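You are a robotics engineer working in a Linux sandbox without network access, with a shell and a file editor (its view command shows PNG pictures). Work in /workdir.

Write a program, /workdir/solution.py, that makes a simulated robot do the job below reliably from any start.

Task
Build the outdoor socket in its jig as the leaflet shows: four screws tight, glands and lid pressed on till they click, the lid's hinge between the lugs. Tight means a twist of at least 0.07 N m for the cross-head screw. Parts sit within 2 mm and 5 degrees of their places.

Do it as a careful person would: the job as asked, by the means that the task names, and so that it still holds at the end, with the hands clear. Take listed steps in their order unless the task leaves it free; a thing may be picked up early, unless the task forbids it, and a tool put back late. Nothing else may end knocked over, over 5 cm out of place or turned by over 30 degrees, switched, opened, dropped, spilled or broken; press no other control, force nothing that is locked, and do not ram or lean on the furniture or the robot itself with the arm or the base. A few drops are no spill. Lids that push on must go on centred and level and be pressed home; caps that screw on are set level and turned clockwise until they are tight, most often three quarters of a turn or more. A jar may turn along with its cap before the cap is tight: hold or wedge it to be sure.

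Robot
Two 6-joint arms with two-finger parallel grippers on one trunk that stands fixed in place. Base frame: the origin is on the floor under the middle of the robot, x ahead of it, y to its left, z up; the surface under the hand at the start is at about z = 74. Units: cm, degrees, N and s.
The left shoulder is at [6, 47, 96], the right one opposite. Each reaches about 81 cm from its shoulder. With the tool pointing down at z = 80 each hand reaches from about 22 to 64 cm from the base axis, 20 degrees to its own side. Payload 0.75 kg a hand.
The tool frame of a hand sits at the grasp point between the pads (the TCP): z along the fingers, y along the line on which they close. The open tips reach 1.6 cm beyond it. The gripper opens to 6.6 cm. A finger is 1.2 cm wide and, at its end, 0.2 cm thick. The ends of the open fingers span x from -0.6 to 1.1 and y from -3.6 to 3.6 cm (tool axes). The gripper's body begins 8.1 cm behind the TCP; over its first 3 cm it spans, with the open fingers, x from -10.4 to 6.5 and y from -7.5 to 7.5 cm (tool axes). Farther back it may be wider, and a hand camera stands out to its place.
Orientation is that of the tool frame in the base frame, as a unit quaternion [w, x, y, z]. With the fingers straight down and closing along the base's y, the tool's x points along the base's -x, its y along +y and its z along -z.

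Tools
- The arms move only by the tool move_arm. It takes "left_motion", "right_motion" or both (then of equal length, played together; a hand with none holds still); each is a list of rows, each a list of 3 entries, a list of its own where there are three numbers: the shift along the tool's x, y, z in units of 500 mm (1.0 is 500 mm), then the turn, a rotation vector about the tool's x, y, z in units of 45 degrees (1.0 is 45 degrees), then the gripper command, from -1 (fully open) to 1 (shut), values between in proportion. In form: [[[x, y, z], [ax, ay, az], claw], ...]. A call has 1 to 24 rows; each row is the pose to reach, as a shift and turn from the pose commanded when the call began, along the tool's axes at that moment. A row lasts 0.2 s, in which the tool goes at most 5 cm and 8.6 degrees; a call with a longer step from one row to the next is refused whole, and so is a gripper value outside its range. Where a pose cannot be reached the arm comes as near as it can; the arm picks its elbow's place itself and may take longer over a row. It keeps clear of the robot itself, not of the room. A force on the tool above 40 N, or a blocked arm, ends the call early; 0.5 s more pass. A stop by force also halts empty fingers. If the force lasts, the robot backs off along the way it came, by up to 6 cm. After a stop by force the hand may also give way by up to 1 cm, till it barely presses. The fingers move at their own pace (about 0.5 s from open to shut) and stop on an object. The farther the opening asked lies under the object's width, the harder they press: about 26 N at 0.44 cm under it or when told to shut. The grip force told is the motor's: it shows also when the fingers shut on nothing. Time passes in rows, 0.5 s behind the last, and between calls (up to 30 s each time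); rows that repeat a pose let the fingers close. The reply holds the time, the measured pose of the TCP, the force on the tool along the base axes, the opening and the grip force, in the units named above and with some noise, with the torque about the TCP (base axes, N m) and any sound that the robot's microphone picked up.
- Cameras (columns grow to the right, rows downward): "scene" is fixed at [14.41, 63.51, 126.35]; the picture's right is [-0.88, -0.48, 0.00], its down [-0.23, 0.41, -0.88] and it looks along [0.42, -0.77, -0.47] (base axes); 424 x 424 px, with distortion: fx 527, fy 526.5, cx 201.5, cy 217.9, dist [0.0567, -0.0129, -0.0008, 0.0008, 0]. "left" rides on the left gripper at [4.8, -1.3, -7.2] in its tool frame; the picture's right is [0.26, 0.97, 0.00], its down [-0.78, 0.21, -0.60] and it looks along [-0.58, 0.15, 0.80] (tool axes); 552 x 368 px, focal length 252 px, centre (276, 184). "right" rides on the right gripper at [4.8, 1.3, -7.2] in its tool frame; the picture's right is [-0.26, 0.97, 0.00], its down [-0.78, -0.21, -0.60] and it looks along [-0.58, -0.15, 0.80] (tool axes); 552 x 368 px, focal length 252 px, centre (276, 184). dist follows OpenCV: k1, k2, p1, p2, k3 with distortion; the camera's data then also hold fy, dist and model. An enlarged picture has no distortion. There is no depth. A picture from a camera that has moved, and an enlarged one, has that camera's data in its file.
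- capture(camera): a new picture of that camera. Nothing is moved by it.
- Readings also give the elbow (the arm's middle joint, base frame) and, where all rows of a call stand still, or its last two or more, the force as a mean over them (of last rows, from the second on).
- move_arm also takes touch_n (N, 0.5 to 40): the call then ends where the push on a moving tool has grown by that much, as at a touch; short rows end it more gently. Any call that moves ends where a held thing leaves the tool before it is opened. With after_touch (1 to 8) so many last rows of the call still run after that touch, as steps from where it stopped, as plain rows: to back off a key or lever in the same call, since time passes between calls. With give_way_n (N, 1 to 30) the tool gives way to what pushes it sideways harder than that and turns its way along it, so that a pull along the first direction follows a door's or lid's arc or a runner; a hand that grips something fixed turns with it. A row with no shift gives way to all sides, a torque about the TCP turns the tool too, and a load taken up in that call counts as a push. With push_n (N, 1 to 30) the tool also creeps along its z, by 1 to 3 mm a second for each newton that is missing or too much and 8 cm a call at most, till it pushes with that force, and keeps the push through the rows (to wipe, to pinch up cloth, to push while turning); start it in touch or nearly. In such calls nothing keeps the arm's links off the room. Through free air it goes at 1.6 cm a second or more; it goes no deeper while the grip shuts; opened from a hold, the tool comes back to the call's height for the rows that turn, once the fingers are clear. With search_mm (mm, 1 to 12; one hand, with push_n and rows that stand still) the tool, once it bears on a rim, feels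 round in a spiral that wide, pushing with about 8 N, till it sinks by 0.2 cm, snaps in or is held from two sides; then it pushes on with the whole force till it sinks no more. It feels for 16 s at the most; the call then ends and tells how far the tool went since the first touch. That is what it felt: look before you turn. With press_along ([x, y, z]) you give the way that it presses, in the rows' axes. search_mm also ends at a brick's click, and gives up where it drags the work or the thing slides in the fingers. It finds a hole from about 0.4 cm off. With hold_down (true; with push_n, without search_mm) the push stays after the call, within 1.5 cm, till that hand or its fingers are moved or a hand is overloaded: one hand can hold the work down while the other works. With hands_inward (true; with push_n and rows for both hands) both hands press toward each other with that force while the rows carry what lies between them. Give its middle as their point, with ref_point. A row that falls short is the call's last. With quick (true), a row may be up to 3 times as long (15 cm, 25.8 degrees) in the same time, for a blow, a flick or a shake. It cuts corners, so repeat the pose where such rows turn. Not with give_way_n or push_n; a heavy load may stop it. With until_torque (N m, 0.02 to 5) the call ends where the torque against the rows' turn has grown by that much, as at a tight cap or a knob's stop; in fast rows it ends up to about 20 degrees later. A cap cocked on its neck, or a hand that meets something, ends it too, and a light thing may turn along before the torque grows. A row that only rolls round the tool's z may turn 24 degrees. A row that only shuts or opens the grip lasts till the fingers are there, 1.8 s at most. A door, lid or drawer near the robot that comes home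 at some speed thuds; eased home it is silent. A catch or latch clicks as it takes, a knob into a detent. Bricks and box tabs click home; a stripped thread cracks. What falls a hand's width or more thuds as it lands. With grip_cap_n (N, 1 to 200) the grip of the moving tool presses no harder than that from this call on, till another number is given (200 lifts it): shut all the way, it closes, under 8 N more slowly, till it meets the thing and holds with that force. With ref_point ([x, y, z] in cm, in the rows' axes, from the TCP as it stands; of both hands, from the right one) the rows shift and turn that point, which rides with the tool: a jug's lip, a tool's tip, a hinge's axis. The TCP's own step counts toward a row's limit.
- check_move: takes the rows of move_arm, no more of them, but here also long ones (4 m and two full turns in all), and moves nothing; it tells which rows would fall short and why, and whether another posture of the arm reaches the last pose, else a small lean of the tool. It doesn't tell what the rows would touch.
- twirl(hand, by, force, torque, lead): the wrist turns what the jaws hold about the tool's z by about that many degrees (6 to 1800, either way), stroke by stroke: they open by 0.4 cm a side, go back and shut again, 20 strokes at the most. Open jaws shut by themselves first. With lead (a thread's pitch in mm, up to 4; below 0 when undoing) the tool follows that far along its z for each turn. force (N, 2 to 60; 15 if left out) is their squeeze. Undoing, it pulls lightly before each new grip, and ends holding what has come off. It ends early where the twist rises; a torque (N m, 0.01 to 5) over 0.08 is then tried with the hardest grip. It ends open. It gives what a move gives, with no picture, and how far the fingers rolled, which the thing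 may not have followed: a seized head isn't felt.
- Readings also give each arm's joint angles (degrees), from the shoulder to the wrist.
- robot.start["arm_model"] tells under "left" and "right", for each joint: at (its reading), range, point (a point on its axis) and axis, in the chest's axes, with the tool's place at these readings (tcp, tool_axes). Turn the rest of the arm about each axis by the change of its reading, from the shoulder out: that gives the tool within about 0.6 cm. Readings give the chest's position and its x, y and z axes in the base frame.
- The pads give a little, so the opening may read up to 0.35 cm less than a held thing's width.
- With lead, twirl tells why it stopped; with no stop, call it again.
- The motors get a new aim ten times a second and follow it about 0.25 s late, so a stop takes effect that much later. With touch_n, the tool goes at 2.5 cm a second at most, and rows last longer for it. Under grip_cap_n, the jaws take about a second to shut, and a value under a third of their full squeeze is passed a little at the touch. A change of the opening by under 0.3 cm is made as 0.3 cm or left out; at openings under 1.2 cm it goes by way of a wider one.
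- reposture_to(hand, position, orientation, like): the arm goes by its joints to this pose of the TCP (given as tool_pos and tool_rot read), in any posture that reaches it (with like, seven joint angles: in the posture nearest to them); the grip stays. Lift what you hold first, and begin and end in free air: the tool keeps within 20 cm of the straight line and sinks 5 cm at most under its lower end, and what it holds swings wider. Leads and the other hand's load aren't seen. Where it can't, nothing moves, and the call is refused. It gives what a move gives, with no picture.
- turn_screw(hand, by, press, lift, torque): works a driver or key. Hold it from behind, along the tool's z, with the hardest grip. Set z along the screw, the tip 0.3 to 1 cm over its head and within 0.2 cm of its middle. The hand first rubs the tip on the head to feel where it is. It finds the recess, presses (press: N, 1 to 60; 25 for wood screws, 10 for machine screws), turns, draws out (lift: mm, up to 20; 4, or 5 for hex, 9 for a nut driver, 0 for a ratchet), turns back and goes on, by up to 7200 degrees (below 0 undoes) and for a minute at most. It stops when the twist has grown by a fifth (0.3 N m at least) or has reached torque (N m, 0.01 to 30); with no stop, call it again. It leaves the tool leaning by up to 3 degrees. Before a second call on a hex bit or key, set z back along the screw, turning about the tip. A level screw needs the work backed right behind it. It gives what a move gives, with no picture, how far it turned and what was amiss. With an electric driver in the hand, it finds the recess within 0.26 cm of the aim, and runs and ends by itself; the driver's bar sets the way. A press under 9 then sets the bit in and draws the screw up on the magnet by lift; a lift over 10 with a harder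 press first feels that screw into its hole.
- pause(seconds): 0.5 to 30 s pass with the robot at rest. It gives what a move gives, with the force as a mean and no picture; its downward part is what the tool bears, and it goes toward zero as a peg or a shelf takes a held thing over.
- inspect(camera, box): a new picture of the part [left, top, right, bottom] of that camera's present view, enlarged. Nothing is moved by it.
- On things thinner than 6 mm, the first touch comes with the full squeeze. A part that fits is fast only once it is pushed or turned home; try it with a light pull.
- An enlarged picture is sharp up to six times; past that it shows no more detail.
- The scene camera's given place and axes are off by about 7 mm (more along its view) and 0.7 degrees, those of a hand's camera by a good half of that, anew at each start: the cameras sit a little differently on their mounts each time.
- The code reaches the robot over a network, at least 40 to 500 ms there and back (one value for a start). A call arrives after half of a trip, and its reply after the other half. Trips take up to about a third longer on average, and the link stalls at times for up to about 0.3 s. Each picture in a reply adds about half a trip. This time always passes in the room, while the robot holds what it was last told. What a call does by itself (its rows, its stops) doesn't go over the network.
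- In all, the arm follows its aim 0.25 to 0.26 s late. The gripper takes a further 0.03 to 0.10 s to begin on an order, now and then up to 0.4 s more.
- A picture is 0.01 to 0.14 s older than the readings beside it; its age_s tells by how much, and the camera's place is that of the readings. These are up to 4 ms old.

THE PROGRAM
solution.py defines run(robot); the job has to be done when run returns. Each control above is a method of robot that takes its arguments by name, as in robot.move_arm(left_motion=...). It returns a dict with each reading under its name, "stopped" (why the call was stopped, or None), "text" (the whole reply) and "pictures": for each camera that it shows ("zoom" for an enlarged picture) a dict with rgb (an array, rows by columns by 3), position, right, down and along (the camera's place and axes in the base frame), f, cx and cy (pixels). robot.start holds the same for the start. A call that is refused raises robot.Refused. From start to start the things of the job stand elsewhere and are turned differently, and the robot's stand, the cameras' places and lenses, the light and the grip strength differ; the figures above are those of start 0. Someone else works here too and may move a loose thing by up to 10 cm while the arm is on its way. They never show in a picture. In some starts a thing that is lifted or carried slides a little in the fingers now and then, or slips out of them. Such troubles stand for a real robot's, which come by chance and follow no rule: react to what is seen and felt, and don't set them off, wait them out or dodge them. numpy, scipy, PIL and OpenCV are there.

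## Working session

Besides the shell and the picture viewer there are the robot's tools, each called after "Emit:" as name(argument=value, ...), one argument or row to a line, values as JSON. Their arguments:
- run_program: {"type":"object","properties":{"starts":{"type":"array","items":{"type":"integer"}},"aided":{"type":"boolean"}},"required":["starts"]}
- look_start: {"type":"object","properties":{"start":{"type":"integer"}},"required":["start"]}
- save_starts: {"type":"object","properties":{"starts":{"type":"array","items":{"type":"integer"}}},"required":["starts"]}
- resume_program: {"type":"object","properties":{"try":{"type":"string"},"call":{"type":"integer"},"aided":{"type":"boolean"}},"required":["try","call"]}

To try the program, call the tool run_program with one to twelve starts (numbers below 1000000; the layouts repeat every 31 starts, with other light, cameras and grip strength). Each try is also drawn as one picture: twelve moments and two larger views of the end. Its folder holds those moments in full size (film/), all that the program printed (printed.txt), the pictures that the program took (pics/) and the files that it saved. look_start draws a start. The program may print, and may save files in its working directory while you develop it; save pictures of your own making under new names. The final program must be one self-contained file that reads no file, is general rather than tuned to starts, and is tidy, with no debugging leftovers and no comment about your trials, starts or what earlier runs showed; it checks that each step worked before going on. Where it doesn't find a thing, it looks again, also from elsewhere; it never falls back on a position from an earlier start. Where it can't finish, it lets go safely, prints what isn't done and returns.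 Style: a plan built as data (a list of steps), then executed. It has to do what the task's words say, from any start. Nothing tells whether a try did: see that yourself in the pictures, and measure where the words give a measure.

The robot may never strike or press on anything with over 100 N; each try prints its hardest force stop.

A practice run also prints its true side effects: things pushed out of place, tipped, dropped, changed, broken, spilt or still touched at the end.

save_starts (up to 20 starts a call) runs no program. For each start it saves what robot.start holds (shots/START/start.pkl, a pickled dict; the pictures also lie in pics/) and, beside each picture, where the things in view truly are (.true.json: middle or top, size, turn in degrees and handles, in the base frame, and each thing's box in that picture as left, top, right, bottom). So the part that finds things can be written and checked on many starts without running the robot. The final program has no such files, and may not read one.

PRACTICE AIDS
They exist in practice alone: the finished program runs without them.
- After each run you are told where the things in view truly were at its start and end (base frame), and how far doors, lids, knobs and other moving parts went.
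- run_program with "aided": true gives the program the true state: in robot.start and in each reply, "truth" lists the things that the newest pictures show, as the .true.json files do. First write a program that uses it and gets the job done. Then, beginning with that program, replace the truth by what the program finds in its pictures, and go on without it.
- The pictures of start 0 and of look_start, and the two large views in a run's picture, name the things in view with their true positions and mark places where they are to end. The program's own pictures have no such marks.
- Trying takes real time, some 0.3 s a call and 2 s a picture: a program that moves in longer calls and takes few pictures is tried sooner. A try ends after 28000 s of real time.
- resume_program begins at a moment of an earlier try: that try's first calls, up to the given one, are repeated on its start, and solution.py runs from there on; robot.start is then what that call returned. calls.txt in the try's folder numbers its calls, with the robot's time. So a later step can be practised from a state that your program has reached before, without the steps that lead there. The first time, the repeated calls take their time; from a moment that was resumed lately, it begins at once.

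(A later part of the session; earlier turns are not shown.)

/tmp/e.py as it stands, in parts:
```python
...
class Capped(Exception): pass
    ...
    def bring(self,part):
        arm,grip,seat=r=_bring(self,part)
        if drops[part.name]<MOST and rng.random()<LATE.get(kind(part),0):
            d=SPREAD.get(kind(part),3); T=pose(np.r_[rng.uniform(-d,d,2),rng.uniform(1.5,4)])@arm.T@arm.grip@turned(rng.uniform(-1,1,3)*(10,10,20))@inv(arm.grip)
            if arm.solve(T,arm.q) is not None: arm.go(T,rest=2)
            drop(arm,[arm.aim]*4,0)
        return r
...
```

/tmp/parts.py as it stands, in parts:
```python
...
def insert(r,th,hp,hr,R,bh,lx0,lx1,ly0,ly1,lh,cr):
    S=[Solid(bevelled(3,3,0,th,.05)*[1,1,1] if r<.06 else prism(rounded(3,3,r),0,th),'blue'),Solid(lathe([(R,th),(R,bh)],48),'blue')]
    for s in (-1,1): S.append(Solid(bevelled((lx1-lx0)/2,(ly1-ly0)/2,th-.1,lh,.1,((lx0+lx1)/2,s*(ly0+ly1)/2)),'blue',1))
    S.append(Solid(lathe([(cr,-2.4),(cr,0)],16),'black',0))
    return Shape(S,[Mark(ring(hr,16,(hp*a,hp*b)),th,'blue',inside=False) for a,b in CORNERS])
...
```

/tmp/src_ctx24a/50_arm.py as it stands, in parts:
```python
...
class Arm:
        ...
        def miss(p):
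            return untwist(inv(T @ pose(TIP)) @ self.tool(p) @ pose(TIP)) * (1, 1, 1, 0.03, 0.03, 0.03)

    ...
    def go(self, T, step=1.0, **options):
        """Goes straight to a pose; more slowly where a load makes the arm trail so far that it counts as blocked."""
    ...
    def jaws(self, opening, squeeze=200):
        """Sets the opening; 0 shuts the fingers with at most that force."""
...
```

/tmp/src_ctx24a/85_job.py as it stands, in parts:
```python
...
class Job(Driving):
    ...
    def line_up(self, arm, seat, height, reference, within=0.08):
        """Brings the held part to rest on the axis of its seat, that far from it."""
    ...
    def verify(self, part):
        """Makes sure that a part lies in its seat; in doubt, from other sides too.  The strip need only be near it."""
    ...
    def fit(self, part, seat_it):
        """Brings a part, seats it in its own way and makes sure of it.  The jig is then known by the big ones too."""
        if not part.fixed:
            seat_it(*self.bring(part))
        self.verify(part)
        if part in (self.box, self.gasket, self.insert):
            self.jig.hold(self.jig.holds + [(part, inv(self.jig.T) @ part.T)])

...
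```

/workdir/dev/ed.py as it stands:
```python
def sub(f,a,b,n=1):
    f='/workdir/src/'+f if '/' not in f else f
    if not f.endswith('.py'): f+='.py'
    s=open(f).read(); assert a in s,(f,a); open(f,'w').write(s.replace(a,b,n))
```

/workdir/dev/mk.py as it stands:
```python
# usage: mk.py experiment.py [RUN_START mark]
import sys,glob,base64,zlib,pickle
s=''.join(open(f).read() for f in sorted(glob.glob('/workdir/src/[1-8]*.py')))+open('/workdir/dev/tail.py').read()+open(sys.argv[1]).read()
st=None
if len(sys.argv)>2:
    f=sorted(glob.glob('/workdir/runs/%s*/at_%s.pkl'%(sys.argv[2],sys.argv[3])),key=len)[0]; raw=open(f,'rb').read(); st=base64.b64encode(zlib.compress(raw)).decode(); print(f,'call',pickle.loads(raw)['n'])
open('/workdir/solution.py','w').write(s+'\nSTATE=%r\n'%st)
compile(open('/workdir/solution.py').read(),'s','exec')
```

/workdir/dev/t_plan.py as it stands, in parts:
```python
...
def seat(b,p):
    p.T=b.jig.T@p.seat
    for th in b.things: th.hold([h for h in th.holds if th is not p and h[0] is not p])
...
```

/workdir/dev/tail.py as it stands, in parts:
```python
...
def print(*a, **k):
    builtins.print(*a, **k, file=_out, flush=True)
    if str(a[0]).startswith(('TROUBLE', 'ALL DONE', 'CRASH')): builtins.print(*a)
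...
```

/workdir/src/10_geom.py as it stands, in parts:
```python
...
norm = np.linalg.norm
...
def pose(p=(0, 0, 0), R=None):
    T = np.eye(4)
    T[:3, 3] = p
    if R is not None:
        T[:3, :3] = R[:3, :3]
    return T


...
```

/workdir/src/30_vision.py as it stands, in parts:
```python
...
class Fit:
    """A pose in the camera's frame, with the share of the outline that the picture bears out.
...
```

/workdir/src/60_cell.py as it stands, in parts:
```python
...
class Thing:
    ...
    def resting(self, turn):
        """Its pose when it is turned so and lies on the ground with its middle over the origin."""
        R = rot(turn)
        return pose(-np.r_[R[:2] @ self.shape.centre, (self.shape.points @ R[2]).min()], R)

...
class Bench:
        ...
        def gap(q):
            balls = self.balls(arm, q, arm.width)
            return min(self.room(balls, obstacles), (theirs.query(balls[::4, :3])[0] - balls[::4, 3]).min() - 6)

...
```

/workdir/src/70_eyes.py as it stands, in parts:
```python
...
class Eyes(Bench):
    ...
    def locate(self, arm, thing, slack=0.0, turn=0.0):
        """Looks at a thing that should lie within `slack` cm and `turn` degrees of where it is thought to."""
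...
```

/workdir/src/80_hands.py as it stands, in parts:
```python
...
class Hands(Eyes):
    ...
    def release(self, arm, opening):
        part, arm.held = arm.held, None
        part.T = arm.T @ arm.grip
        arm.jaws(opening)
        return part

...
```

```bash
cd /workdir; cat src/80_hands.py; cat src/40_parts.py | sed -n 1,151p
```

```text
# ---------------------------------------------------------------- picking up and setting down

class Hands(Eyes):
    """Picks parts up, and passes them from hand to hand or from grip to grip by way of the table."""

    def risk(self, arm, part, grip, T, obstacles, seated=False):
        """How awkward it is to hold a part at T, coming from above or along the seat's axis; inf if the arm cannot."""
        tool = T @ grip.T
        if tool[2, 2] > -0.15:
            return np.inf
        drop, lift = (T[:3, 2] * grip.drop, T[:3, 2] * part.lift) if seated else (0, Z * 3)
        opening = grip.loose if seated else grip.opening
        way = arm.through([pose(lift) @ tool, pose(drop) @ tool], spare=2.5)
        if way is None:
            return np.inf
        above, q = way
        balls = np.vstack([self.balls(arm, p, opening, False) for p in (q, above)])
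        tips, body = (self.room(balls[which], obstacles, False) for which in (balls[:, 3] == 0, balls[:, 3] > 0))
        if tips < part.gap or body < 0 or balls[:, 2].min() < TABLE - 0.1 and part is not self.gasket:
            return np.inf
        cramp = min(arm.leeway(q), arm.leeway(above), 15)
        straight = min(abs(q[4]), abs(above[4]))
        near = 0.3 / (min(tips, 2) - part.gap + 0.2) + 1 / (min(body, 2.5) + 0.3) - 0.35
        near += 2.5 * max(1.5 - self.room(balls[balls[:, 3] > 0], [t for t in obstacles if t is self.driver]), 0)
        stretch = max(45 - q[2], 0) / 20 + 250 / min(q[2], above[2]) ** 2
        return near + 3 / cramp + max(20 - straight, 0) / 10 + grip.cost / 2 + seated * (stretch + grip.drop_cost)

    def choices(self, part, ways, poses, seated=False):
        """For each arm and grip that can hold the part in one of these poses: the least risk, and that pose."""
        obstacles, found = self.placed(part), {}
        for arm, grip, T in itertools.product(self.arms, ways, poses):
            risk = self.risk(arm, part, grip, T, obstacles, seated)
            if risk < found.get((arm, grip), (np.inf,))[0]:
                found[arm, grip] = risk, T
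        return found

    def relays(self, part, rests, away=0.0):
        """Poses on the table at free places that both hands reach, at least so far from where the part is."""
        def space(place):
            ball = np.array([[*place, TABLE + 5, 0]])
            return min([6.0] + [t.shape.distance(apply(inv(t.T), ball[:, :3] - Z * h))[0] - part.radius
                                for t in self.placed(part) for h in (4.5, 2)])

        def rank(place):
            far = max(norm(arm.shoulder[:2] - place) for arm in self.arms)
            return max(far - 56, 0) + 2 * (6 - space(place)) + 0.05 * norm(part.T[:2, 3] - place)

        best = []
        for place in sorted(RELAYS, key=rank):
            apart = norm(part.T[:2, 3] - place) > away and all(norm(np.subtract(place, p)) > 5 for p in best)
            if apart and space(place) > 1.5:
                best.append(place)
        return [T for place in best[:4] for rest in rests
                for T in part.facings(flat(*place, TABLE) @ rest, 60 if part.round and rest[2, 2] > 0.9 else 15)]

    def first_move(self, part, starts, ends, relays):
        """The arm, the grip, the poses between which to move the part, and whether that is an end and no relay."""
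        def cheapest(options, poses, bound):
            """The best of these ways to hold the part that also works in one of the poses."""
            found = (bound,)
            for (arm, grip), (risk, T) in options:
                for place in poses if risk + grip.cost / 2 + 0.35 < found[0] else ():
                    if not grip.rough or place[2, :3] @ T[2, :3] > 0.85:
                        found = min(found, (risk + self.risk(arm, part, grip, place, obstacles), arm, grip, T, place),
                                    key=lambda f: f[0])
            return found

        obstacles = self.placed(part)
        best = min(((risk + ends[key][0], *key, T, ends[key][1], True)
                    for key, (risk, T) in starts.items() if key in ends), key=lambda move: move[0], default=(np.inf,))
        starts, ends = (sorted(options.items(), key=lambda option: option[1][0]) for options in (starts, ends))
        for relay in relays if starts and ends else ():
            poses = part.alike(relay)[::2 if part.round else 1]
            onward = cheapest(ends, poses, best[0] - starts[0][1][0] - 0.5)
            there = cheapest(starts, poses, best[0] - onward[0] - 0.2) if len(onward) > 1 else ()
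            if len(there) > 1:
                best = (there[0] + onward[0] + 0.2, *there[1:], False)
        return best[1:]

    def plan(self, part, aside=False, goals=()):
        """The next move with a part: the arm, the grip, the pose to bring it to, and whether that is the last move.

        None if there is no way.  The part is to go to its seat, or to one of the `goals`, or `aside` on the table.
        """
        toppled = part.up[2] < (0.5 if part.round else -0.5)
        pinches = [grip for waist in part.waists[:1 + toppled] for grip in part.pinches(waist)]
        starts = {**self.choices(part, part.grips, part.alike(part.T)), **self.choices(part, pinches, [part.T])}
        seats = part.alike(self.jig.T @ part.seat)[:None if part.round else 1]
        ends = self.choices(part, part.grips, goals or seats, not goals)
        upright = [rest for rest in part.rests if rest[2, 2] > 0.9]
        present = max(part.rests, key=lambda rest: max(T[2, :3] @ part.up for T in part.alike(rest)))
        same = [present] if part.tumbled else []
        better = [rest for rest in part.rests if 0.5 < rest[2, 2] - part.up[2] < 1.6]
        if aside:
            ends = {(arm, copy.copy(grip)): end for (arm, grip), end in ends.items()}
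        move = self.first_move(part, starts, ends, self.relays(part, upright + same, 12 * aside))
        last = bool(move) and move[-1]
        if not move and starts and ends and better:
            poses = [T for relay in self.relays(part, better)[::2] for T in part.alike(relay)[::1 + 3 * part.round]]
            ends = self.choices(part, [grip for grip in pinches if not grip.rough], poses)
            move = self.first_move(part, starts, ends, self.relays(part, same))
        if not move:
            return None
        arm, grip, start, goal, _ = move
        grip.cost += 0.3                       # so that another one gets its turn if this one fails
        grip = copy.copy(grip)
        grip.T = inv(part.T) @ start @ grip.T
        return arm, grip, goal @ inv(start) @ part.T, last

    def carrier(self, part):
        """The stand if the part is on it, else the part itself."""
        return self.stand if any(held is part for held, _ in self.stand.holds) else part

    def detach(self, part):
        """Notes that a part no longer goes with any other thing."""
        for thing in self.things:
            thing.hold([h for h in thing.holds if thing is not part and h[0] is not part])

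    def pick(self, arm, part, grip):
        """Takes hold of a part and lifts it.  Gives False if it lies elsewhere than was thought."""
        def above(height):
            """The tool's pose on its way in, where the fingers' ends are so far over the part's top."""
            T = part.T @ grip.T
            return T @ pose(Z * (height + part.heights.max() - apply(T, TIP)[2]) / T[2, 2])

        before, onward = part.T, [part.T @ grip.T, pose(Z * 3) @ part.T @ grip.T]
        self.open_hand(arm, grip.opening)
        self.travel(arm, onward[1] if arm.through([above(2.5), *onward]) is None else above(2.5), *onward)
        carrier = self.carrier(part)
        if not self.locate(arm, carrier, 1.0, 8):
            carrier.lose()
            return False
        if carrier is not part and not self.locate(arm, part, 0.4, 8):
            if part.fallen:
                self.detach(part)
            self.carrier(part).lose()
            return False
        moved = untwist(inv(before) @ part.T)
        risk = self.risk(arm, part, grip, part.T, self.placed(part))
        if norm(moved[:3]) > 2.5 or norm(moved[3:]) > 20 or risk == np.inf:
            return False
        for _ in range(4):
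            arm.go(above(0.6), rest=2)
            if not self.locate(arm, part, 0.1):
                part.losses += 1
                return False
            if norm(arm.off(above(0.6))) < 0.3:
                break
        goal = part.T @ grip.T
        floor = part.heights.min() if part.tumbled else TABLE
        dig = floor - apply(goal, hand_cloud(grip.opening, arm.sign)[:, :3])[:, 2].min()
        within = min(0.15, (grip.opening - grip.width) / 4)
        if dig > -0.3 * part.tumbled:
            arm.settle(pose(Z * (dig + 0.3)) @ goal, within=within, depth=0.15)
            arm.feel(pose(Z * dig) @ goal, -Z, 0.6, step=0.12)
        else:
            if within < 0.12:
                arm.settle(above(0.3), goal[:3, 2], within=within)
            arm.settle(goal, goal[:3, 2], within=0.15, depth=0.1, tries=8)
        tool = arm.T
        arm.jaws(0, part.squeeze)
        if not grip.least < arm.width < grip.width + 0.3:
            arm.jaws(grip.opening)
            arm.go(above(2))
            if part in self.screws and part.askew:
                part.lose()
            part.fallen = True
            return False
        arm.held, arm.grip, arm.grasped = part, inv(tool) @ part.T, arm.width
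        part.losses, part.blanks, part.patch = 0, [], None
        arm.grip[1, 3] = inv(grip.T)[1, 3]
        self.detach(part)
        seat = self.jig.T @ part.seat
        arm.go(pose((seat[:3, 2] if norm((part.T - seat)[:3, 3]) < 2 else Z) * 3) @ arm.T, step=0.6, rest=2)
        arm.lifted = arm.q
        if not grip.rough:
            self.regard(arm, 0.15, 2)
        return True

    def release(self, arm, opening):
        part, arm.held = arm.held, None
        part.T = arm.T @ arm.grip
        arm.jaws(opening)
        return part

    def set_down(self, arm, grip, T):
        """Sets the held part on the table."""
        part = arm.held
        self.travel(arm, pose(Z * 3) @ T @ inv(arm.grip), T @ inv(arm.grip))
        if not grip.rough:
            self.regard(arm)
        tool = T @ inv(arm.grip)
        arm.go(pose(Z * 1.0) @ tool, step=0.5)
        arm.feel(tool, -Z, 1.2, apply(arm.grip, part.shape.centre))
        arm.push([np.zeros(3)])
        self.release(arm, grip.opening)
        part.T, part.fallen = levelled(pose(np.r_[part.T[:2, 3], T[2, 3]], part.T), T[2, :3]), True
        part.askew = part.tumbled
        arm.go(pose(Z * 3.5) @ arm.T, rest=2)
        if not self.locate(arm, part, 0.8, 48 if grip.rough else 8):
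            part.lose()

    def put_down(self, arm):
        """Sets the held part on the table in the easiest way that there is."""
        part, grip = arm.held, copy.copy(self.errand[1])
        part.T, grip.T = arm.T @ arm.grip, inv(arm.grip)
        obstacles = self.placed(part)
        hanging = [pose(Z * 0.8) @ part.resting(rotvec(T @ arm.grip)) for T in (arm.T, pose(R=pointing(0, 20)))]
        for rests in (part.rests, hanging):
            poses = [T for relay in self.relays(part, rests) for T in part.alike(relay)[::1 + part.round]]
            risks = [self.risk(arm, part, grip, T, obstacles) + 3 * (1 - T[2, 2]) for T in poses]
            if min(risks, default=np.inf) < np.inf:
                self.set_down(arm, grip, poses[np.argmin(risks)])
                return
        raise Trouble('there is no place to put the %s down' % part.name)

# ---------------------------------------------------------------- the things

HOLE = 2.29          # the screw holes lie this far off both axes
BOX_HEIGHT = 5.0
POCKET = 0.76        # height of the rim of the pocket in the box
FLANGE = 5.6         # height of the insert's flange over the plate
GLAND_HEIGHT = 1.92  # of the gland holes' middle in the box
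BORE_DEPTH = 6.4     # how deep the driver's bit stands in the tool block
PLATE = 75.4         # height of the jig's plate
GLAND_PLACES = [(2.05, y, 0) for y in (-3.5, 3.72)]                  # on the stand
SCREW_PLACES = [(-2.19, y, 0.9) for y in (5.5, 1.9, -1.7, -5.3)]
BOLT = 5.14          # the jig's bolts lie this far off both axes


def make_jig():
    inner, outer, leg, top = 3.075, 3.83, 1.905, 5.61
    solids = [Solid(bevelled(6.16, 6.16, TABLE - PLATE - 0.1, 0, 0.15), 'slate', 1)]
    section = [(inner, 0), (outer, 0), (outer, top), (inner + 0.24, top), (inner, top - 0.52)]
    for sx, sy in CORNERS:
        bolt = lathe([(0.465, 0), (0.38, 0.09), (0.14, 0.15)], 16, (sx * BOLT, sy * BOLT))
        wall = np.array([(a, b, z) for a, z in section for b in (leg, a)])
        solids += [Solid(bolt, 'bright', 1), Solid(wall * (sx, sy, 1), 'steel'),
                   Solid(wall[:, [1, 0, 2]] * (sx, sy, 1), 'steel')]
    return Shape(solids)


def make_box():
    inner, outline = 2.705, rounded(3, 3, 0.55)
    solids, marks, mouth = [Solid(prism(outline, 0, 0.3), 'white', 1)], [], []
    wall = np.vstack([outline[outline[:, 0] >= np.abs(outline[:, 1]) - 1e-6], [(inner, inner), (inner, -inner)]])
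    arc = ring(0.44, 16, (HOLE, HOLE))[12:7:-1]
    boss = np.vstack([[(inner, HOLE - 0.44)], arc, [(HOLE - 0.44, inner)]])
    for k in range(4):
        F = turned(Z * 90 * k)
        solids.append(Solid(apply(F, prism(wall, 0, BOX_HEIGHT)), 'white', 1))
        solids.append(Solid(apply(F, prism(np.vstack([boss, [(inner, inner)]]), 0, BOX_HEIGHT)), 'white', 0))
        marks.append(Mark(ring(0.2, 16, (HOLE, HOLE)), BOX_HEIGHT, 'hole', F))
        mouth.append(boss @ F[:2, :2].T)
    solids.append(Solid(prism(rounded(2.0, 1.11), 0, POCKET), 'white', 0))
    marks += [Mark(np.vstack(mouth), BOX_HEIGHT, 'hole')]
    marks += [Mark(rounded(*r), POCKET, 'plain') for r in ((2.0, 1.11), (1.74, 0.82))]
    for side in (-1, 1):
        F = pose(Z * GLAND_HEIGHT, rot(X * 90 * side))
        marks += [Mark(ring(0.97, 24), 3, 'plain', F), Mark(ring(0.97, 24), -inner, 'plain', F)]
    return Shape(solids, marks)


def make_strip():
    marks = [Mark(ring(0.244, 16, (1.1 * i, 0.4 * j)), 1.43, 'brass') for i in (-1, 0, 1) for j in (-1, 1)]
    marks += [Mark(ring(0.22, 16, (1.1 * i, 0)), 0.81, 'brass', pose(Z * 0.6, rot(X * 90 * j)))
              for i in (-1, 0, 1) for j in (-1, 1)]
    return Shape([Solid(bevelled(1.7, 0.8, 0, 1.4, 0.12), 'white', 1)], marks)


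def make_gasket():
    holes = [ring(2.6, 48)] + [ring(0.287, 16, (HOLE * sx, HOLE * sy)) for sx, sy in CORNERS]
    return Shape([Solid(prism(rounded(3, 3, 0.59), 0, 0.2), 'black', 1)],
                 [Mark(h, 0.2, 'black', depth=0.2, inside=False) for h in holes])


def make_insert():
    """Its origin lies on the underside of the flange."""
    solids = [Solid(prism(rounded(3, 3, 0.6), 0, 0.4), 'blue'), Solid(lathe([(2.31, 0.4), (2.31, 1.11)], 48), 'blue'),
              Solid(lathe([(2.15, -0.9), (2.52, -0.45), (2.52, 0)]), 'black', 1),
              Solid(lathe([(1.85, -2.9), (2.15, -1.85), (2.15, -0.9)], 12), 'black', 0)]
    solids += [Solid(bevelled(0.4, 0.16, 0.3, 1.5, 0.1, (2.8, 1.2 * s)), 'blue', 1) for s in (-1, 1)]
    marks = [Mark(ring(0.24, 16, (HOLE * sx, HOLE * sy)), 0, 'blue', face, inside=False)
             for sx, sy in CORNERS for face in (pose(Z * 0.4), turned(X * 180))]
    marks += [Mark(rounded(0.42, 0.1, 0.09), 1.11, 'hole', flat(x, y, 0, yaw))
              for x, y, yaw in ((0.42, 0, 0), (-0.965, 0.815, 30), (-0.965, -0.815, -30))]
    marks += [Mark(ring(0.28, 16, at), 2.9, 'brass', turned(X * 180)) for at in ring(1.26, 3, phase=60)]
    return Shape(solids, marks)


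def make_lid():
    return Shape([Solid(lathe([(2.65, 0), (2.65, 0.8), (2.605, 0.905), (2.5, 0.95)], 48), 'blue', 1),
                  Solid(bevelled(0.42, 0.91, 0.37, 1.15, 0.12, (2.72, 0)), 'blue', 1),
                  Solid(bevelled(0.6, 0.87, 0.3, 0.74, 0.05, (-2.58, 0)), 'blue', 1),
                  Solid(apply(pose((2.81, 0, 0.75), rot(X * 90)), prism(ring(0.11, 12), -1.43, 1.43)), 'steel', 1)])


def make_gland():
    """Its origin lies on its shoulder; the thread points down."""
    flange = np.vstack([ring(1.185, 6, phase=a) for a in (-9, 9)])
    return Shape([Solid(lathe([(1.15, 0.37), (1.15, 0.87), (0.99, 1.145), (0.745, 1.345), (0.41, 1.39)]), 'white', 1),
                  Solid(prism(flange, 0, 0.37), 'white', 1),
                  Solid(lathe([(0.84, -1.0), (0.96, -0.88), (0.96, 0)], 24), 'white', 1)],
                 [Mark(ring(0.36, 20), 1.39, 'plain'), Mark(ring(0.295, 20), 1.33, 'plain', depth=2.2),
                  Mark(ring(0.7, 24), 1.0, 'hole', turned(X * 180))])


def make_screw():
    """Its origin lies on top of its head, whose side is a mirror and gives no outline."""
    return Shape([Solid(lathe([(0.46, -0.37), (0.46, -0.12), (0.366, 0)], 24), 'plain', 0),
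                  Solid(lathe([(0.2, -1.98), (0.253, -1.93), (0.253, -0.37)], 24), 'bright', 1)],
                 [Mark(ring(0.366), 0, 'bright'), Mark(ring(0.285), 0, 'bright', inside=False)])


def make_standing_screw():
    """A screw in the open, where the side of its head mirrors the light."""
    return Shape([Solid(lathe([(0.45, -0.37), (0.45, -0.12), (0.36, 0)], 24), 'bright', 1),
                  Solid(lathe([(0.19, -1.98), (0.24, -1.9), (0.24, -0.37)], 24), 'bright', 1)],
                 [Mark(ring(0.285), 0, 'bright', inside=False)])


def make_lying_screw():
    """What shines of a screw that is seen from the side."""
    return Shape([Solid(lathe([(0.42, -0.37), (0.42, -0.12), (0.33, 0)], 24), 'bright', 1),
                  Solid(lathe([(0.15, -1.98), (0.2, -1.8), (0.2, -0.37)], 24), 'bright', 1)])


def make_driver():
    """Its origin is the tip of its bit."""
    solids = [Solid(bevelled(2.1, 2.06, 11.41, 22, 0.57), 'blue', 1),
              Solid(lathe([(0.7, 8.6), (1.49, 9.68), (1.49, 11.4)], 24), 'black', 1),
              Solid(bevelled(1.57, 0.394, 10.11, 11.0, 0.1, (-1.57, 0)), 'red', 1),
              Solid(lathe([(0.08, 0), (0.29, 0.72), (0.29, 2.1)], 24), 'black', 1),
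              Solid(lathe([(0.34, 2.1), (0.34, 8.6)], 24), 'black', 1)]
    return Shape(solids, [Mark(rounded(1.5, 3.09), 2.1, 'black', pose(Z * 15.9, rot(X * 90 * s))) for s in (-1, 1)])


def make_block():
    """The tool block with the hand driver in it, about the hole for the electric one."""
    handle = lathe([(1.0, 2.9), (1.48, 8.7), (1.5, 11.3), (1.1, 12.6)], 24, (0, -8.15))
    return Shape([Solid(prism(rounded(3.5, 9.5, 0, (0, -4.2)), -7, 0), 'wood', 0), Solid(handle, 'yellow', 1)],
                 [Mark(ring(0.55, 24), 0, 'hole')])


@functools.lru_cache(maxsize=8)
def make_fingers(opening):
    """The fingers in the tool's frame.  Only their straight front part gives an outline."""
    solids = []
    for s in (-1, 1):
        def section(back):
            return [(x, s * (opening / 2 + y), 1.6 - back) for x in (-0.11 - 0.36 * back, 0.86 + 0.205 * back)
                    for y in (0.1 * back, 0.23 + 0.432 * back)]
        root = [(x, s * (opening / 2 + y), z)
                for x, z in ((-2.7, -4.3), (2.5, -4.2), (2.5, -5), (2.1, -6.8), (-2.1, -6.8)) for y in (0.75, 2.7)]
        solids += [Solid(section(0) + section(3.6), 'black', 1), Solid(section(3.5) + root, 'black', 0)]
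    return Shape(solids)


JIG, BOX, STRIP, GASKET, INSERT, LID = make_jig(), make_box(), make_strip(), make_gasket(), make_insert(), make_lid()
GLAND, DRIVER, BLOCK = make_gland(), make_driver(), make_block()
SCREW, STANDING_SCREW, LYING_SCREW = make_screw(), make_standing_screw(), make_lying_screw()
BORE = Shape([Solid(prism(ring(0.55), -0.1, 0), 'wood', 0)], BLOCK.marks)
SCREW_HOLE = Shape([Solid(prism(ring(0.24), -0.1, 0), 'blue', 0)], [Mark(ring(0.24, 24), 0, 'blue', inside=False)])
STAND = Shape([Solid(prism(rounded(4.5, 8.5), -1.3, 0), 'brown', 1)])
REST = Shape([Solid(prism(rounded(4, 2), -1.3, -1.0), 'wood', 0)] +
             [Solid(prism(rounded(0.4, 1.9, 0, (x, 0)), -1.0, 0), 'wood', 0) for x in (-2.7, 2.7)])
```

```bash
cd /workdir; cp -r src /tmp/src_ctx25a; cat dev/ed.py; cat dev/stress.py; cat dev/tail.py; grep -n "lose(" src/50_arm.py
```

```text
def sub(f,a,b,n=1):
    f='/workdir/src/'+f if '/' not in f else f
    if not f.endswith('.py'): f+='.py'
    s=open(f).read(); assert a in s,(f,a); open(f,'w').write(s.replace(a,b,n))
# drops parts on purpose, to try the recovery.  Header: SEED, MOST, ODDS, LATE (share of drops that come over the seat), UPTO, CAP
class Capped(Exception): pass
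def experiment(b):
    import time,traceback,collections
    rng=np.random.default_rng(int(abs(b.robot.start['left_wrist_force'][0])*1000+b.robot.start['left_tool_pos'][0]*100+b.robot.start['right_tool_pos'][2]*1e4)+SEED)
    drops=collections.Counter(); _send=Arm.send; _pick=Hands.pick; _bring=Job.bring; began=[0]
    kind=lambda part: part.name.split()[-1] if 'screw' not in part.name else 'screw'
    def pick(self,arm,part,grip):
        arm.fuse=None
        r=_pick(self,arm,part,grip)
        if r and drops[part.name]<MOST and rng.random()<ODDS.get(kind(part),0):
            arm.fuse=int(rng.integers(0,22))
        return r
    def drop(self,aims,k,**o):
        part,claw,self.fuse=self.held,self.claw,None; drops[part.name]+=1
        _send(self,aims[:k+1],0)
        self.held=None; self.claw=float(np.clip(1-2*(self.width+0.7)/OPEN,-1,1))
        print('DROP',part.name,(self.T@self.grip)[:3,3])
        _send(self,aims[k:k+4],1); self.claw=claw; _send(self,[self.aim],3)
        part.T=self.T@self.grip; part.lose(True); raise Slipped('dropped '+part.name)
    def bring(self,part):
        arm,grip,seat=r=_bring(self,part)
        if drops[part.name]<MOST and rng.random()<LATE.get(kind(part),0):
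            d=SPREAD.get(kind(part),3); T=pose(np.r_[rng.uniform(-d,d,2),rng.uniform(1.5,4)])@arm.T@arm.grip@turned(rng.uniform(-1,1,3)*(10,10,20))@inv(arm.grip)
            if arm.solve(T,arm.q) is not None: arm.go(T,rest=2)
            drop(arm,[arm.aim]*4,0)
        return r
    def send(self,aims,rest=1,**o):
        if b.robot.n-began[0]>CAP: raise Capped()
        if self.held and self.held is not b.driver and getattr(self,'fuse',None) is not None and len(aims)>1:
            if self.fuse<len(aims): drop(self,aims,self.fuse)
            self.fuse-=len(aims)
        return _send(self,aims,rest,**o)
    Arm.send=send; Hands.pick=pick; Job.bring=bring
    for k,(task,step,*args) in enumerate(make_plan(b)):
        if k<(b.extra or 0) or 13<=k<=17 or k>UPTO: continue
        b.extra=k; mark(b,'s%d'%k); print('STEP',k,task); t0=time.process_time(); began[0]=b.robot.n
        for attempt in range(10):
            try: step(*args); break
            except (Trouble,b.robot.Refused) as e: print('TROUBLE in' if 'dropped' not in str(e) else 'trouble in',k,task,':',e)
            except Capped: print('TROUBLE: capped in',k); return
            if time.process_time()-t0>CAP*1.5: print('TROUBLE: slow in',k); return
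        else: print('TROUBLE: gave up; drops',sum(drops.values())); return
        print('CPU %.0f'%(time.process_time()-t0))
    print('ALL DONE; drops',sum(drops.values()))

# ================================================================ DEV
import pickle, base64, zlib
np.set_printoptions(suppress=True, linewidth=200, precision=2)
import builtins
_out = open('dev.txt', 'w')
def print(*a, **k):
    builtins.print(*a, **k, file=_out, flush=True)
    if str(a[0]).startswith(('TROUBLE', 'ALL DONE', 'CRASH')): builtins.print(*a)
class Counted:
    def __init__(s, robot, n=0):
        s._r, s.n, s.pics, s.truth, s.clock = robot, n, 0, None, 0
        s.start = robot.start
    def __getattr__(s, k):
        f = getattr(s._r, k)
        if k == 'Refused': return f
        def g(**a):
            s.n += 1
            r = f(**a)
            if k == 'inspect': s.pics += 1
            s.truth = r.get('truth', s.truth); s.clock = r.get('clock', s.clock)
            if k == 'check_move' and 'short' in r['text']: print('  [%d] CHECK' % s.n, r['text'][:400])
            if 'out of reach' in r['text']: print('  [%d] SHORT' % s.n, [l for l in r['text'].split('\n') if 'out of reach' in l])
            if r.get('stopped'): print('  [%d] STOPPED' % s.n, r['stopped'])
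            for l in r['text'].split('\n'):
                if any(w in l.lower() for w in ('sound', 'snap', 'click', 'thud', 'crack', 'heard', 'microphone')): print('  [%d] ' % s.n, l[:200])
            return r
        return g
LOG = []
_match = Eyes.match
def _m(self, arm, pic, thing, guesses, reach, prior, look=None):
    fit = _match(self, arm, pic, thing, guesses, reach, prior, look)
    if pic.f > arm.lens.f * 1.001 or len(guesses) < 4:
        W = arm.T @ arm.camera @ fit.T; g = min(guesses, key=lambda g: norm(rotvec(inv(g) @ W)))
        print('  [%d p%d] %s sees %s %.2f n%d reach %.1f d' % (self.robot.n, self.robot.pics, arm.side[0], thing.name, fit.score, fit.count, reach), (W - g)[:3, 3], rotvec(W @ inv(g)).round(1))
        names = {id(t.shape): t.name for t in self.things}
        LOG.append(dict(n=self.robot.n, p=self.robot.pics, side=arm.side, name=thing.name, holds=[(h.name, T) for h, T in thing.holds], T=fit.T, score=fit.score, guesses=guesses, reach=reach, prior=prior,
                        others=[(names.get(id(s), round(arm.width, 2)), T) for s, T in self.around(arm, thing, guesses[0])],
                        cam=arm.T @ arm.camera, camera=arm.camera, q=arm.q, truth=self.robot.truth, errors=arm.errors.copy(), P=arm.covariance, info=fit.info, count=fit.count, evidence=fit.evidence))
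    return fit
Eyes.match = _m
def traced(cls, name, show):
    f = getattr(cls, name)
    def g(self, *a, **k):
        r = f(self, *a, **k); print('[%d] %s' % (self.robot.n, name), show(self, r, *a, **k)); return r
    setattr(cls, name, g)
traced(Driving, 'clearing', lambda s, r, a, p: (p.T[:3, 3], r))
traced(Hands, 'plan', lambda s, r, p, *a: r and (p.name, a[:1], r[0].side, round(math.degrees(math.acos(min(1, -(r[2] @ r[1].T)[2, 2])))), apply(r[1].T, TIP), 'F' if r[1].flipped else 'n', r[2][:2, 3], round(yaw_of(r[2])), (r[2] @ r[1].T)[:3, 2], r[3]))
traced(Hands, 'pick', lambda s, r, arm, p, g: (r, arm.width, None if not r else untwist(g.T @ arm.grip)))
traced(Arm, 'jaws', lambda s, r, o, *a: (o, s.width))
traced(Arm, 'settle', lambda s, r, T, *a, **k: (s.off(T), rotvec(s.T @ inv(T))))
SET = []
_follow = Arm.follow
def _f(self, path, learn=0.6, rest=1, **o):
    sag, q0 = self.sag.copy(), self.q
    r = _follow(self, path, learn, rest, **o)
    if learn != 0.6: SET.append(dict(n=self.robot.n, side=self.side, path=path[-5:], q0=q0, q=self.q, sag=sag, way=self.way, off=self.off(self.tool(path[-1])), held=self.held and self.held.name))
    return r
Arm.follow = _f
def dump(b):
    idx = lambda t: None if t is None else b.things.index(t)
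    return dict(n=b.robot.n, pics=b.robot.pics, start={k: v for k, v in b.robot.start.items()},
                arms=[{k: (idx(v) if k == 'held' else v) for k, v in a.__dict__.items() if k not in ('robot', 'lens')} for a in b.arms],
                things=[dict({k: v for k, v in t.__dict__.items() if k in ('T', 'fixed', 'height', 'done', 'fallen', 'last_seen', 'askew', 'losses')}, holds=[(idx(h), T) for h, T in t.holds]) for t in b.things],
                extra=getattr(b, 'extra', None), home=getattr(b, 'home', None))
def mark(b, name):
    d = dump(b); st = d['start'] = {k: v for k, v in d['start'].items() if k != 'truth'}
    st['pictures'] = {k: {kk: (vv[:1, :1] * 0 if kk == 'rgb' else vv) for kk, vv in v.items()} for k, v in st['pictures'].items()}
    pickle.dump(d, open('at_%s.pkl' % name, 'wb')); print('MARK', name, 'call', b.robot.n, 'clock', b.robot.clock)
def begin(cls, robot, state):
    if state is None:
        b = cls(Counted(robot)); b.extra = None; return b
    d = pickle.loads(zlib.decompress(base64.b64decode(state)))
    r = Counted(robot, d['n']); r.start = d['start']
    for v in r.start['pictures'].values(): v['rgb'] = np.zeros((368, 552, 3), np.uint8)
    b = cls(r); b.extra = d['extra']; b.home = d.get('home')
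    for a, s in zip(b.arms, d['arms']):
        a.__dict__.update(s); a.held = None if s['held'] is None else b.things[s['held']]
    for t, s in zip(b.things, d['things']):
        t.__dict__.update(s); t.hold([(b.things[i], T) for i, T in s['holds']])
    return b
def tru(b, name):
    for t in b.robot.truth or []:
        if name in t['name']: print('  TRUTH', t['name'], t['centre'], 'yaw', wrap(t.get('yaw', 0) + 90), 'tilt', t.get('tilt'))
def run(robot):
    b = begin(Job, robot, STATE)
    try: experiment(b)
    except Trouble as e: print('TROUBLE', e)
    except Exception:
        import traceback; print('CRASH', traceback.format_exc()[-700:])
    finally:
        pickle.dump(LOG, open('log.pkl', 'wb')); pickle.dump(SET, open('set.pkl', 'wb')); mark(b, 'end'); print(('.' * 99 + '\n') * 0, end='')
def again(f, *a, n=3):
    for k in range(n):
        try: return f(*a)
        except Slipped as e: print('SLIP', e)
    raise Trouble('slips')
def near_truth(b, name, p):
    c=[t for t in b.robot.truth or [] if name in t['name']]
    if c:
        t=min(c,key=lambda x:norm(np.subtract(x['centre'][:2],p[:2]))); print('  TRUTH', t['name'], t.get('pivot',t['centre']), 'yaw', t.get('yaw',t.get('now')), 'tilt', t.get('tilt'), t.get('foot_top_z','')); return t
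249:                lost.lose(fallen=True)
```

```bash
cd /workdir; export OMP_NUM_THREADS=1 OPENBLAS_NUM_THREADS=1
cat > /tmp/edit.py <<'EOF'
import sys; sys.path.insert(0,'dev')
from ed import sub
sub('60_cell','''    def lose(self, fallen=False):''','''    def lost_near(self, place):
        """Whether it has just gone missing over that place."""
        return self.T is None and self.fallen and self.losses == 1 and norm((self.last_seen - place)[:2]) < 3

    def lose(self, fallen=False):''')
sub('85_job','''        if not part.fixed:
            seat_it(*self.bring(part))
        self.verify(part)''','''        seat = self.jig.T @ part.seat
        if part in self.screws and part.lost_near(seat[:3, 3]):        # it may have slipped right into its hole
            part.T = seat
        elif not part.fixed:
            seat_it(*self.bring(part))
        self.verify(part)''')
sub('70_eyes','''        best, rest = Fit(np.eye(4)), None
''','''        best, rest, where = Fit(np.eye(4)), None, None
''')
sub('70_eyes','''                best, rest = fit, None if spot is mouth else found
''','''                best, rest, where = fit, found, spot
''')
sub('70_eyes','''        thing.T = seen = arm.T @ arm.camera @ best.T
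        if rest is not None:
''','''        thing.T = seen = arm.T @ arm.camera @ best.T
        if where is mouth:
            return None
        if rest is not None:
''')
sub('70_eyes','''        """The pose T moved along the line of sight to where the thing bears on something."""''',
 '''        """The pose T moved along the line of sight to where the thing bears on something; deeper after a miss."""''')
sub('70_eyes','''gap(d) < -0.1 for d''','''gap(d) < -0.1 - 0.3 * min(len(thing.blanks), 2) for d''')
sub('60_cell','''            part.sunk = [pose(Z * place[2, 3])]
''','''            part.sunk = [pose(Z * place[2, 3])] + [part.resting(0 * X)] * (part in self.screws)
''')
sub('60_cell','''`sunk` are poses in a hole of the stand.''','''`sunk` are poses in which it may stand.''')
EOF
python3 /tmp/edit.py; grep -n "last_seen" src/*.py; sed -n 240,255p src/50_arm.py; ls runs | tail -30; grep -n "MARK s\(9\|10\|11\|12\) " runs/086_start33[2-5]/dev.txt
```

```text
src/60_cell.py:21:        self.T = self.last_seen = self.patch = None
src/60_cell.py:79:        return self.T is None and self.fallen and self.losses == 1 and norm((self.last_seen - place)[:2]) < 3
src/60_cell.py:82:        self.last_seen, self.fixed, self.patch = np.r_[self.middle[:2], TABLE + 1], False, None
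src/70_eyes.py:216:            patch /= 1 + (norm(grid - thing.last_seen[:2], axis=2) / 25) ** 2
src/70_eyes.py:316:        if norm((seat[:3, 3] - thing.last_seen)[:2]) < 10:
src/70_eyes.py:360:        places = [t.last_seen for t in lost() if t.last_seen is not None]
src/70_eyes.py:382:            thing.fallen = bool(thing.rests) and thing.last_seen is not None
src/85_job.py:258:            if norm((strip.last_seen - seat[:3, 3])[:2]) > 12:
src/85_job.py:270:        strip.T, strip.last_seen, strip.fallen, strip.losses = None, box.middle, True, 0
            reply = self.robot.move_arm(**self.rows(part), **options)
            self.read(reply)
            self.aim = part[-1].copy()
            self.heard += reply['text']
            if reply['stopped']:
                self.aim = self.q.copy()
            if self.held and self.width < max(self.grasped - 0.6, self.grasped / 2):
                lost, self.held = self.held, None
                lost.T = self.T @ self.grip
                lost.lose(fallen=True)
                raise Slipped('the %s slipped out of the fingers' % lost.name)
            if reply['stopped']:
                return reply['stopped']
            if 'out of reach' in reply['text']:
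                self.reset()
                raise Trouble('the %s arm fell short of a pose' % self.side)
085_start326
085_start327
085_start328
085_start329
085_start330
085_start331
085_start352
085_start355
086_start332
086_start333
086_start334
086_start335
086_start336
086_start337
086_start338
086_start339
086_start340
086_start341
086_start342
086_start343
087_start328
087_start329
087_start330
087_start331
087_start344
087_start345
087_start346
087_start348
087_start349
087_start352
runs/086_start332/dev.txt:479:MARK s9 call 470 clock 793.6
runs/086_start332/dev.txt:541:MARK s10 call 517 clock 867.5
runs/086_start332/dev.txt:615:MARK s11 call 575 clock 967.9
runs/086_start332/dev.txt:682:MARK s12 call 626 clock 1057.4
runs/086_start333/dev.txt:470:MARK s9 call 469 clock 810.3
runs/086_start333/dev.txt:534:MARK s10 call 520 clock 889.4
runs/086_start333/dev.txt:603:MARK s11 call 573 clock 976.6
runs/086_start333/dev.txt:659:MARK s12 call 614 clock 1040.4
runs/086_start334/dev.txt:539:MARK s9 call 537 clock 899.9
runs/086_start334/dev.txt:605:MARK s10 call 587 clock 982.1
runs/086_start334/dev.txt:667:MARK s11 call 631 clock 1050.3
runs/086_start334/dev.txt:785:MARK s12 call 719 clock 1189.3
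runs/086_start335/dev.txt:641:MARK s9 call 641 clock 1098.6
runs/086_start335/dev.txt:698:MARK s10 call 684 clock 1169.6
runs/086_start335/dev.txt:766:MARK s11 call 735 clock 1251.3
runs/086_start335/dev.txt:846:MARK s12 call 799 clock 1361.4
```

```bash
cd /workdir; export OMP_NUM_THREADS=1 OPENBLAS_NUM_THREADS=1
python3 - <<'EOF'
import sys; sys.path.insert(0,'dev')
from ed import sub
sub('60_cell','''        return self.T is None and self.fallen and self.losses == 1 and norm((self.last_seen - place)[:2]) < 3''',
'''        missing = self.T is None and self.last_seen is not None
        return missing and self.losses == 1 and norm((self.last_seen - place)[:2]) < 3''')
EOF
cat > dev/eA.py <<'EOF'
def experiment(b):
    for screw, height in zip(b.screws[:3], (0.9, 1.3, 1.7)):
        print('STEP', screw.name)
        arm, grip, seat = b.bring(screw)
        b.hole.T = pose(seat[:3, 3] - Z * 0.8)
        b.locate(arm, b.jig); b.locate(arm, b.hole, 0.15)
        T, point = b.line_up(arm, pose(b.hole.T[:3, 3] + 0.8 * Z, seat), 1.5, b.hole, 0.04)
        arm.go(pose(Z * (height - 1.5)) @ T, step=0.2, rest=2)
        b.release(arm, 1.5); arm.jaws(0); screw.lose(True)
        for attempt in range(6):
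            try: b.fit(screw, b.seat_screw); print('ALL DONE', screw.name, attempt, b.robot.n); break
            except Trouble as e: print('TROUBLE', e)
EOF
python3 dev/mk.py dev/eA.py 086_start332 s9
```

```text
/workdir/runs/086_start332/at_s9.pkl call 470
```

Emit:
resume_program(
  try="086_start332",
  call=470,
  aided=true,
)

```text
start 332: the program ran to its end; ended at 1160 s after 217 calls; force stops 0; side effects: none; picture: runs/088_start332/film.png
truly, at the start (base frame, cm): large socket box middle [34.4, 4.1, 76.5], turned 102.0 degrees; terminal strip middle [56.1, 9.0, 74.7], turned -132.0 degrees; large gasket middle [53.9, 27.9, 75.4], turned -68.0 degrees; large socket insert middle [30.8, 19.7, 76.2], turned -6.0 degrees; large cable gland middle [48.4, -23.5, 75.5], turned 96.0 degrees; large cable gland middle [49.1, -30.7, 75.5], turned 96.0 degrees; cross-head screw middle [44.0, -22.2, 75.2], turned 96.0 degrees; cross-head screw middle [44.4, -25.7, 75.2], turned 96.0 degrees; cross-head screw middle [44.8, -29.3, 75.2], turned 96.0 degrees; large socket lid middle [47.2, 10.1, 74.6], turned 146.0 degrees; electric cross screwdriver middle [60.4, -20.2, 89.9], turned -99.0 degrees; screw stand middle [46.8, -27.4, 74.6], turned -84.0 degrees; way bar (green end pushed in: it drives in; red: o middle [59.9, -20.1, 84.8], slid to 0.5 (shut -0.5, open 0.5); cross screwdriver middle [59.1, -28.5, 84.1], turned -99.0 degrees; electric cross screwdriver shaft middle [60.4, -20.2, 79.5], turned to -0.0 degrees (shut 0.0, open 360.0); tool block middle [59.8, -24.4, 77.5], turned -99.0 degrees
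truly, at the end (base frame, cm): large socket box middle [50.4, -5.0, 77.9], turned 90.0 degrees; terminal strip middle [50.5, -5.0, 76.4], turned -179.0 degrees; large gasket middle [50.4, -5.0, 80.5], turned -89.0 degrees; large socket insert middle [50.5, -5.0, 79.9], turned -90.0 degrees; large cable gland middle [50.4, -1.8, 77.3], turned -180.0 degrees; cross-head screw middle [52.7, -7.3, 80.8], turned -91.0 degrees; cross-head screw middle [48.1, -2.8, 80.8], turned -159.0 degrees; large socket lid middle [47.2, 10.1, 74.6], turned 146.0 degrees; way bar (green end pushed in: it drives in; red: o middle [59.9, -20.1, 84.8], slid to 0.5 (shut -0.5, open 0.5); electric cross screwdriver shaft middle [60.4, -20.2, 79.5], turned to -0.0 degrees (shut 0.0, open 360.0); electric cross screwdriver middle [60.4, -20.2, 89.9], turned -99.0 degrees; tool block middle [59.8, -24.4, 77.5], turned -99.0 degrees; screw stand middle [46.8, -27.4, 74.6], turned -84.0 degrees; cross screwdriver middle [59.1, -28.5, 84.1], turned -99.0 degrees; outdoor socket leaflet middle [78.4, 7.3, 87.3], turned -83.0 degrees; gasket rest middle [53.8, 28.0, 74.6], turned -68.0 degrees
truly, parts that move: way bar (green end pushed in: it drives in; red: o slides from -5 (shut) to 5 (open) mm: 5 at the start, 5 to 5 on the way, 5 at the end; electric cross screwdriver shaft turns from 0 (shut) to 360 (open) degrees: -0 at the start, -0 to -0 on the way, -0 at the end
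ALL DONE screw 1 0 536
TROUBLE the screw 2 does not sit right
ALL DONE screw 2 1 645
ALL DONE screw 3 0 687
```

```bash
cd /workdir; export OMP_NUM_THREADS=1 OPENBLAS_NUM_THREADS=1; python3 dev/clean.py; wc solution.py; grep -n "DEV\|truth\|open(" solution.py; md5sum solution.py; cp solution.py /tmp/clean_v1.py
```

```text
attrs never read set()
globals never read []
2643 lines; over 120: 0 prints 3
  2642  17430 134616 solution.py
a1d24210d75572dd93ea9aaf36c58efa  solution.py
```

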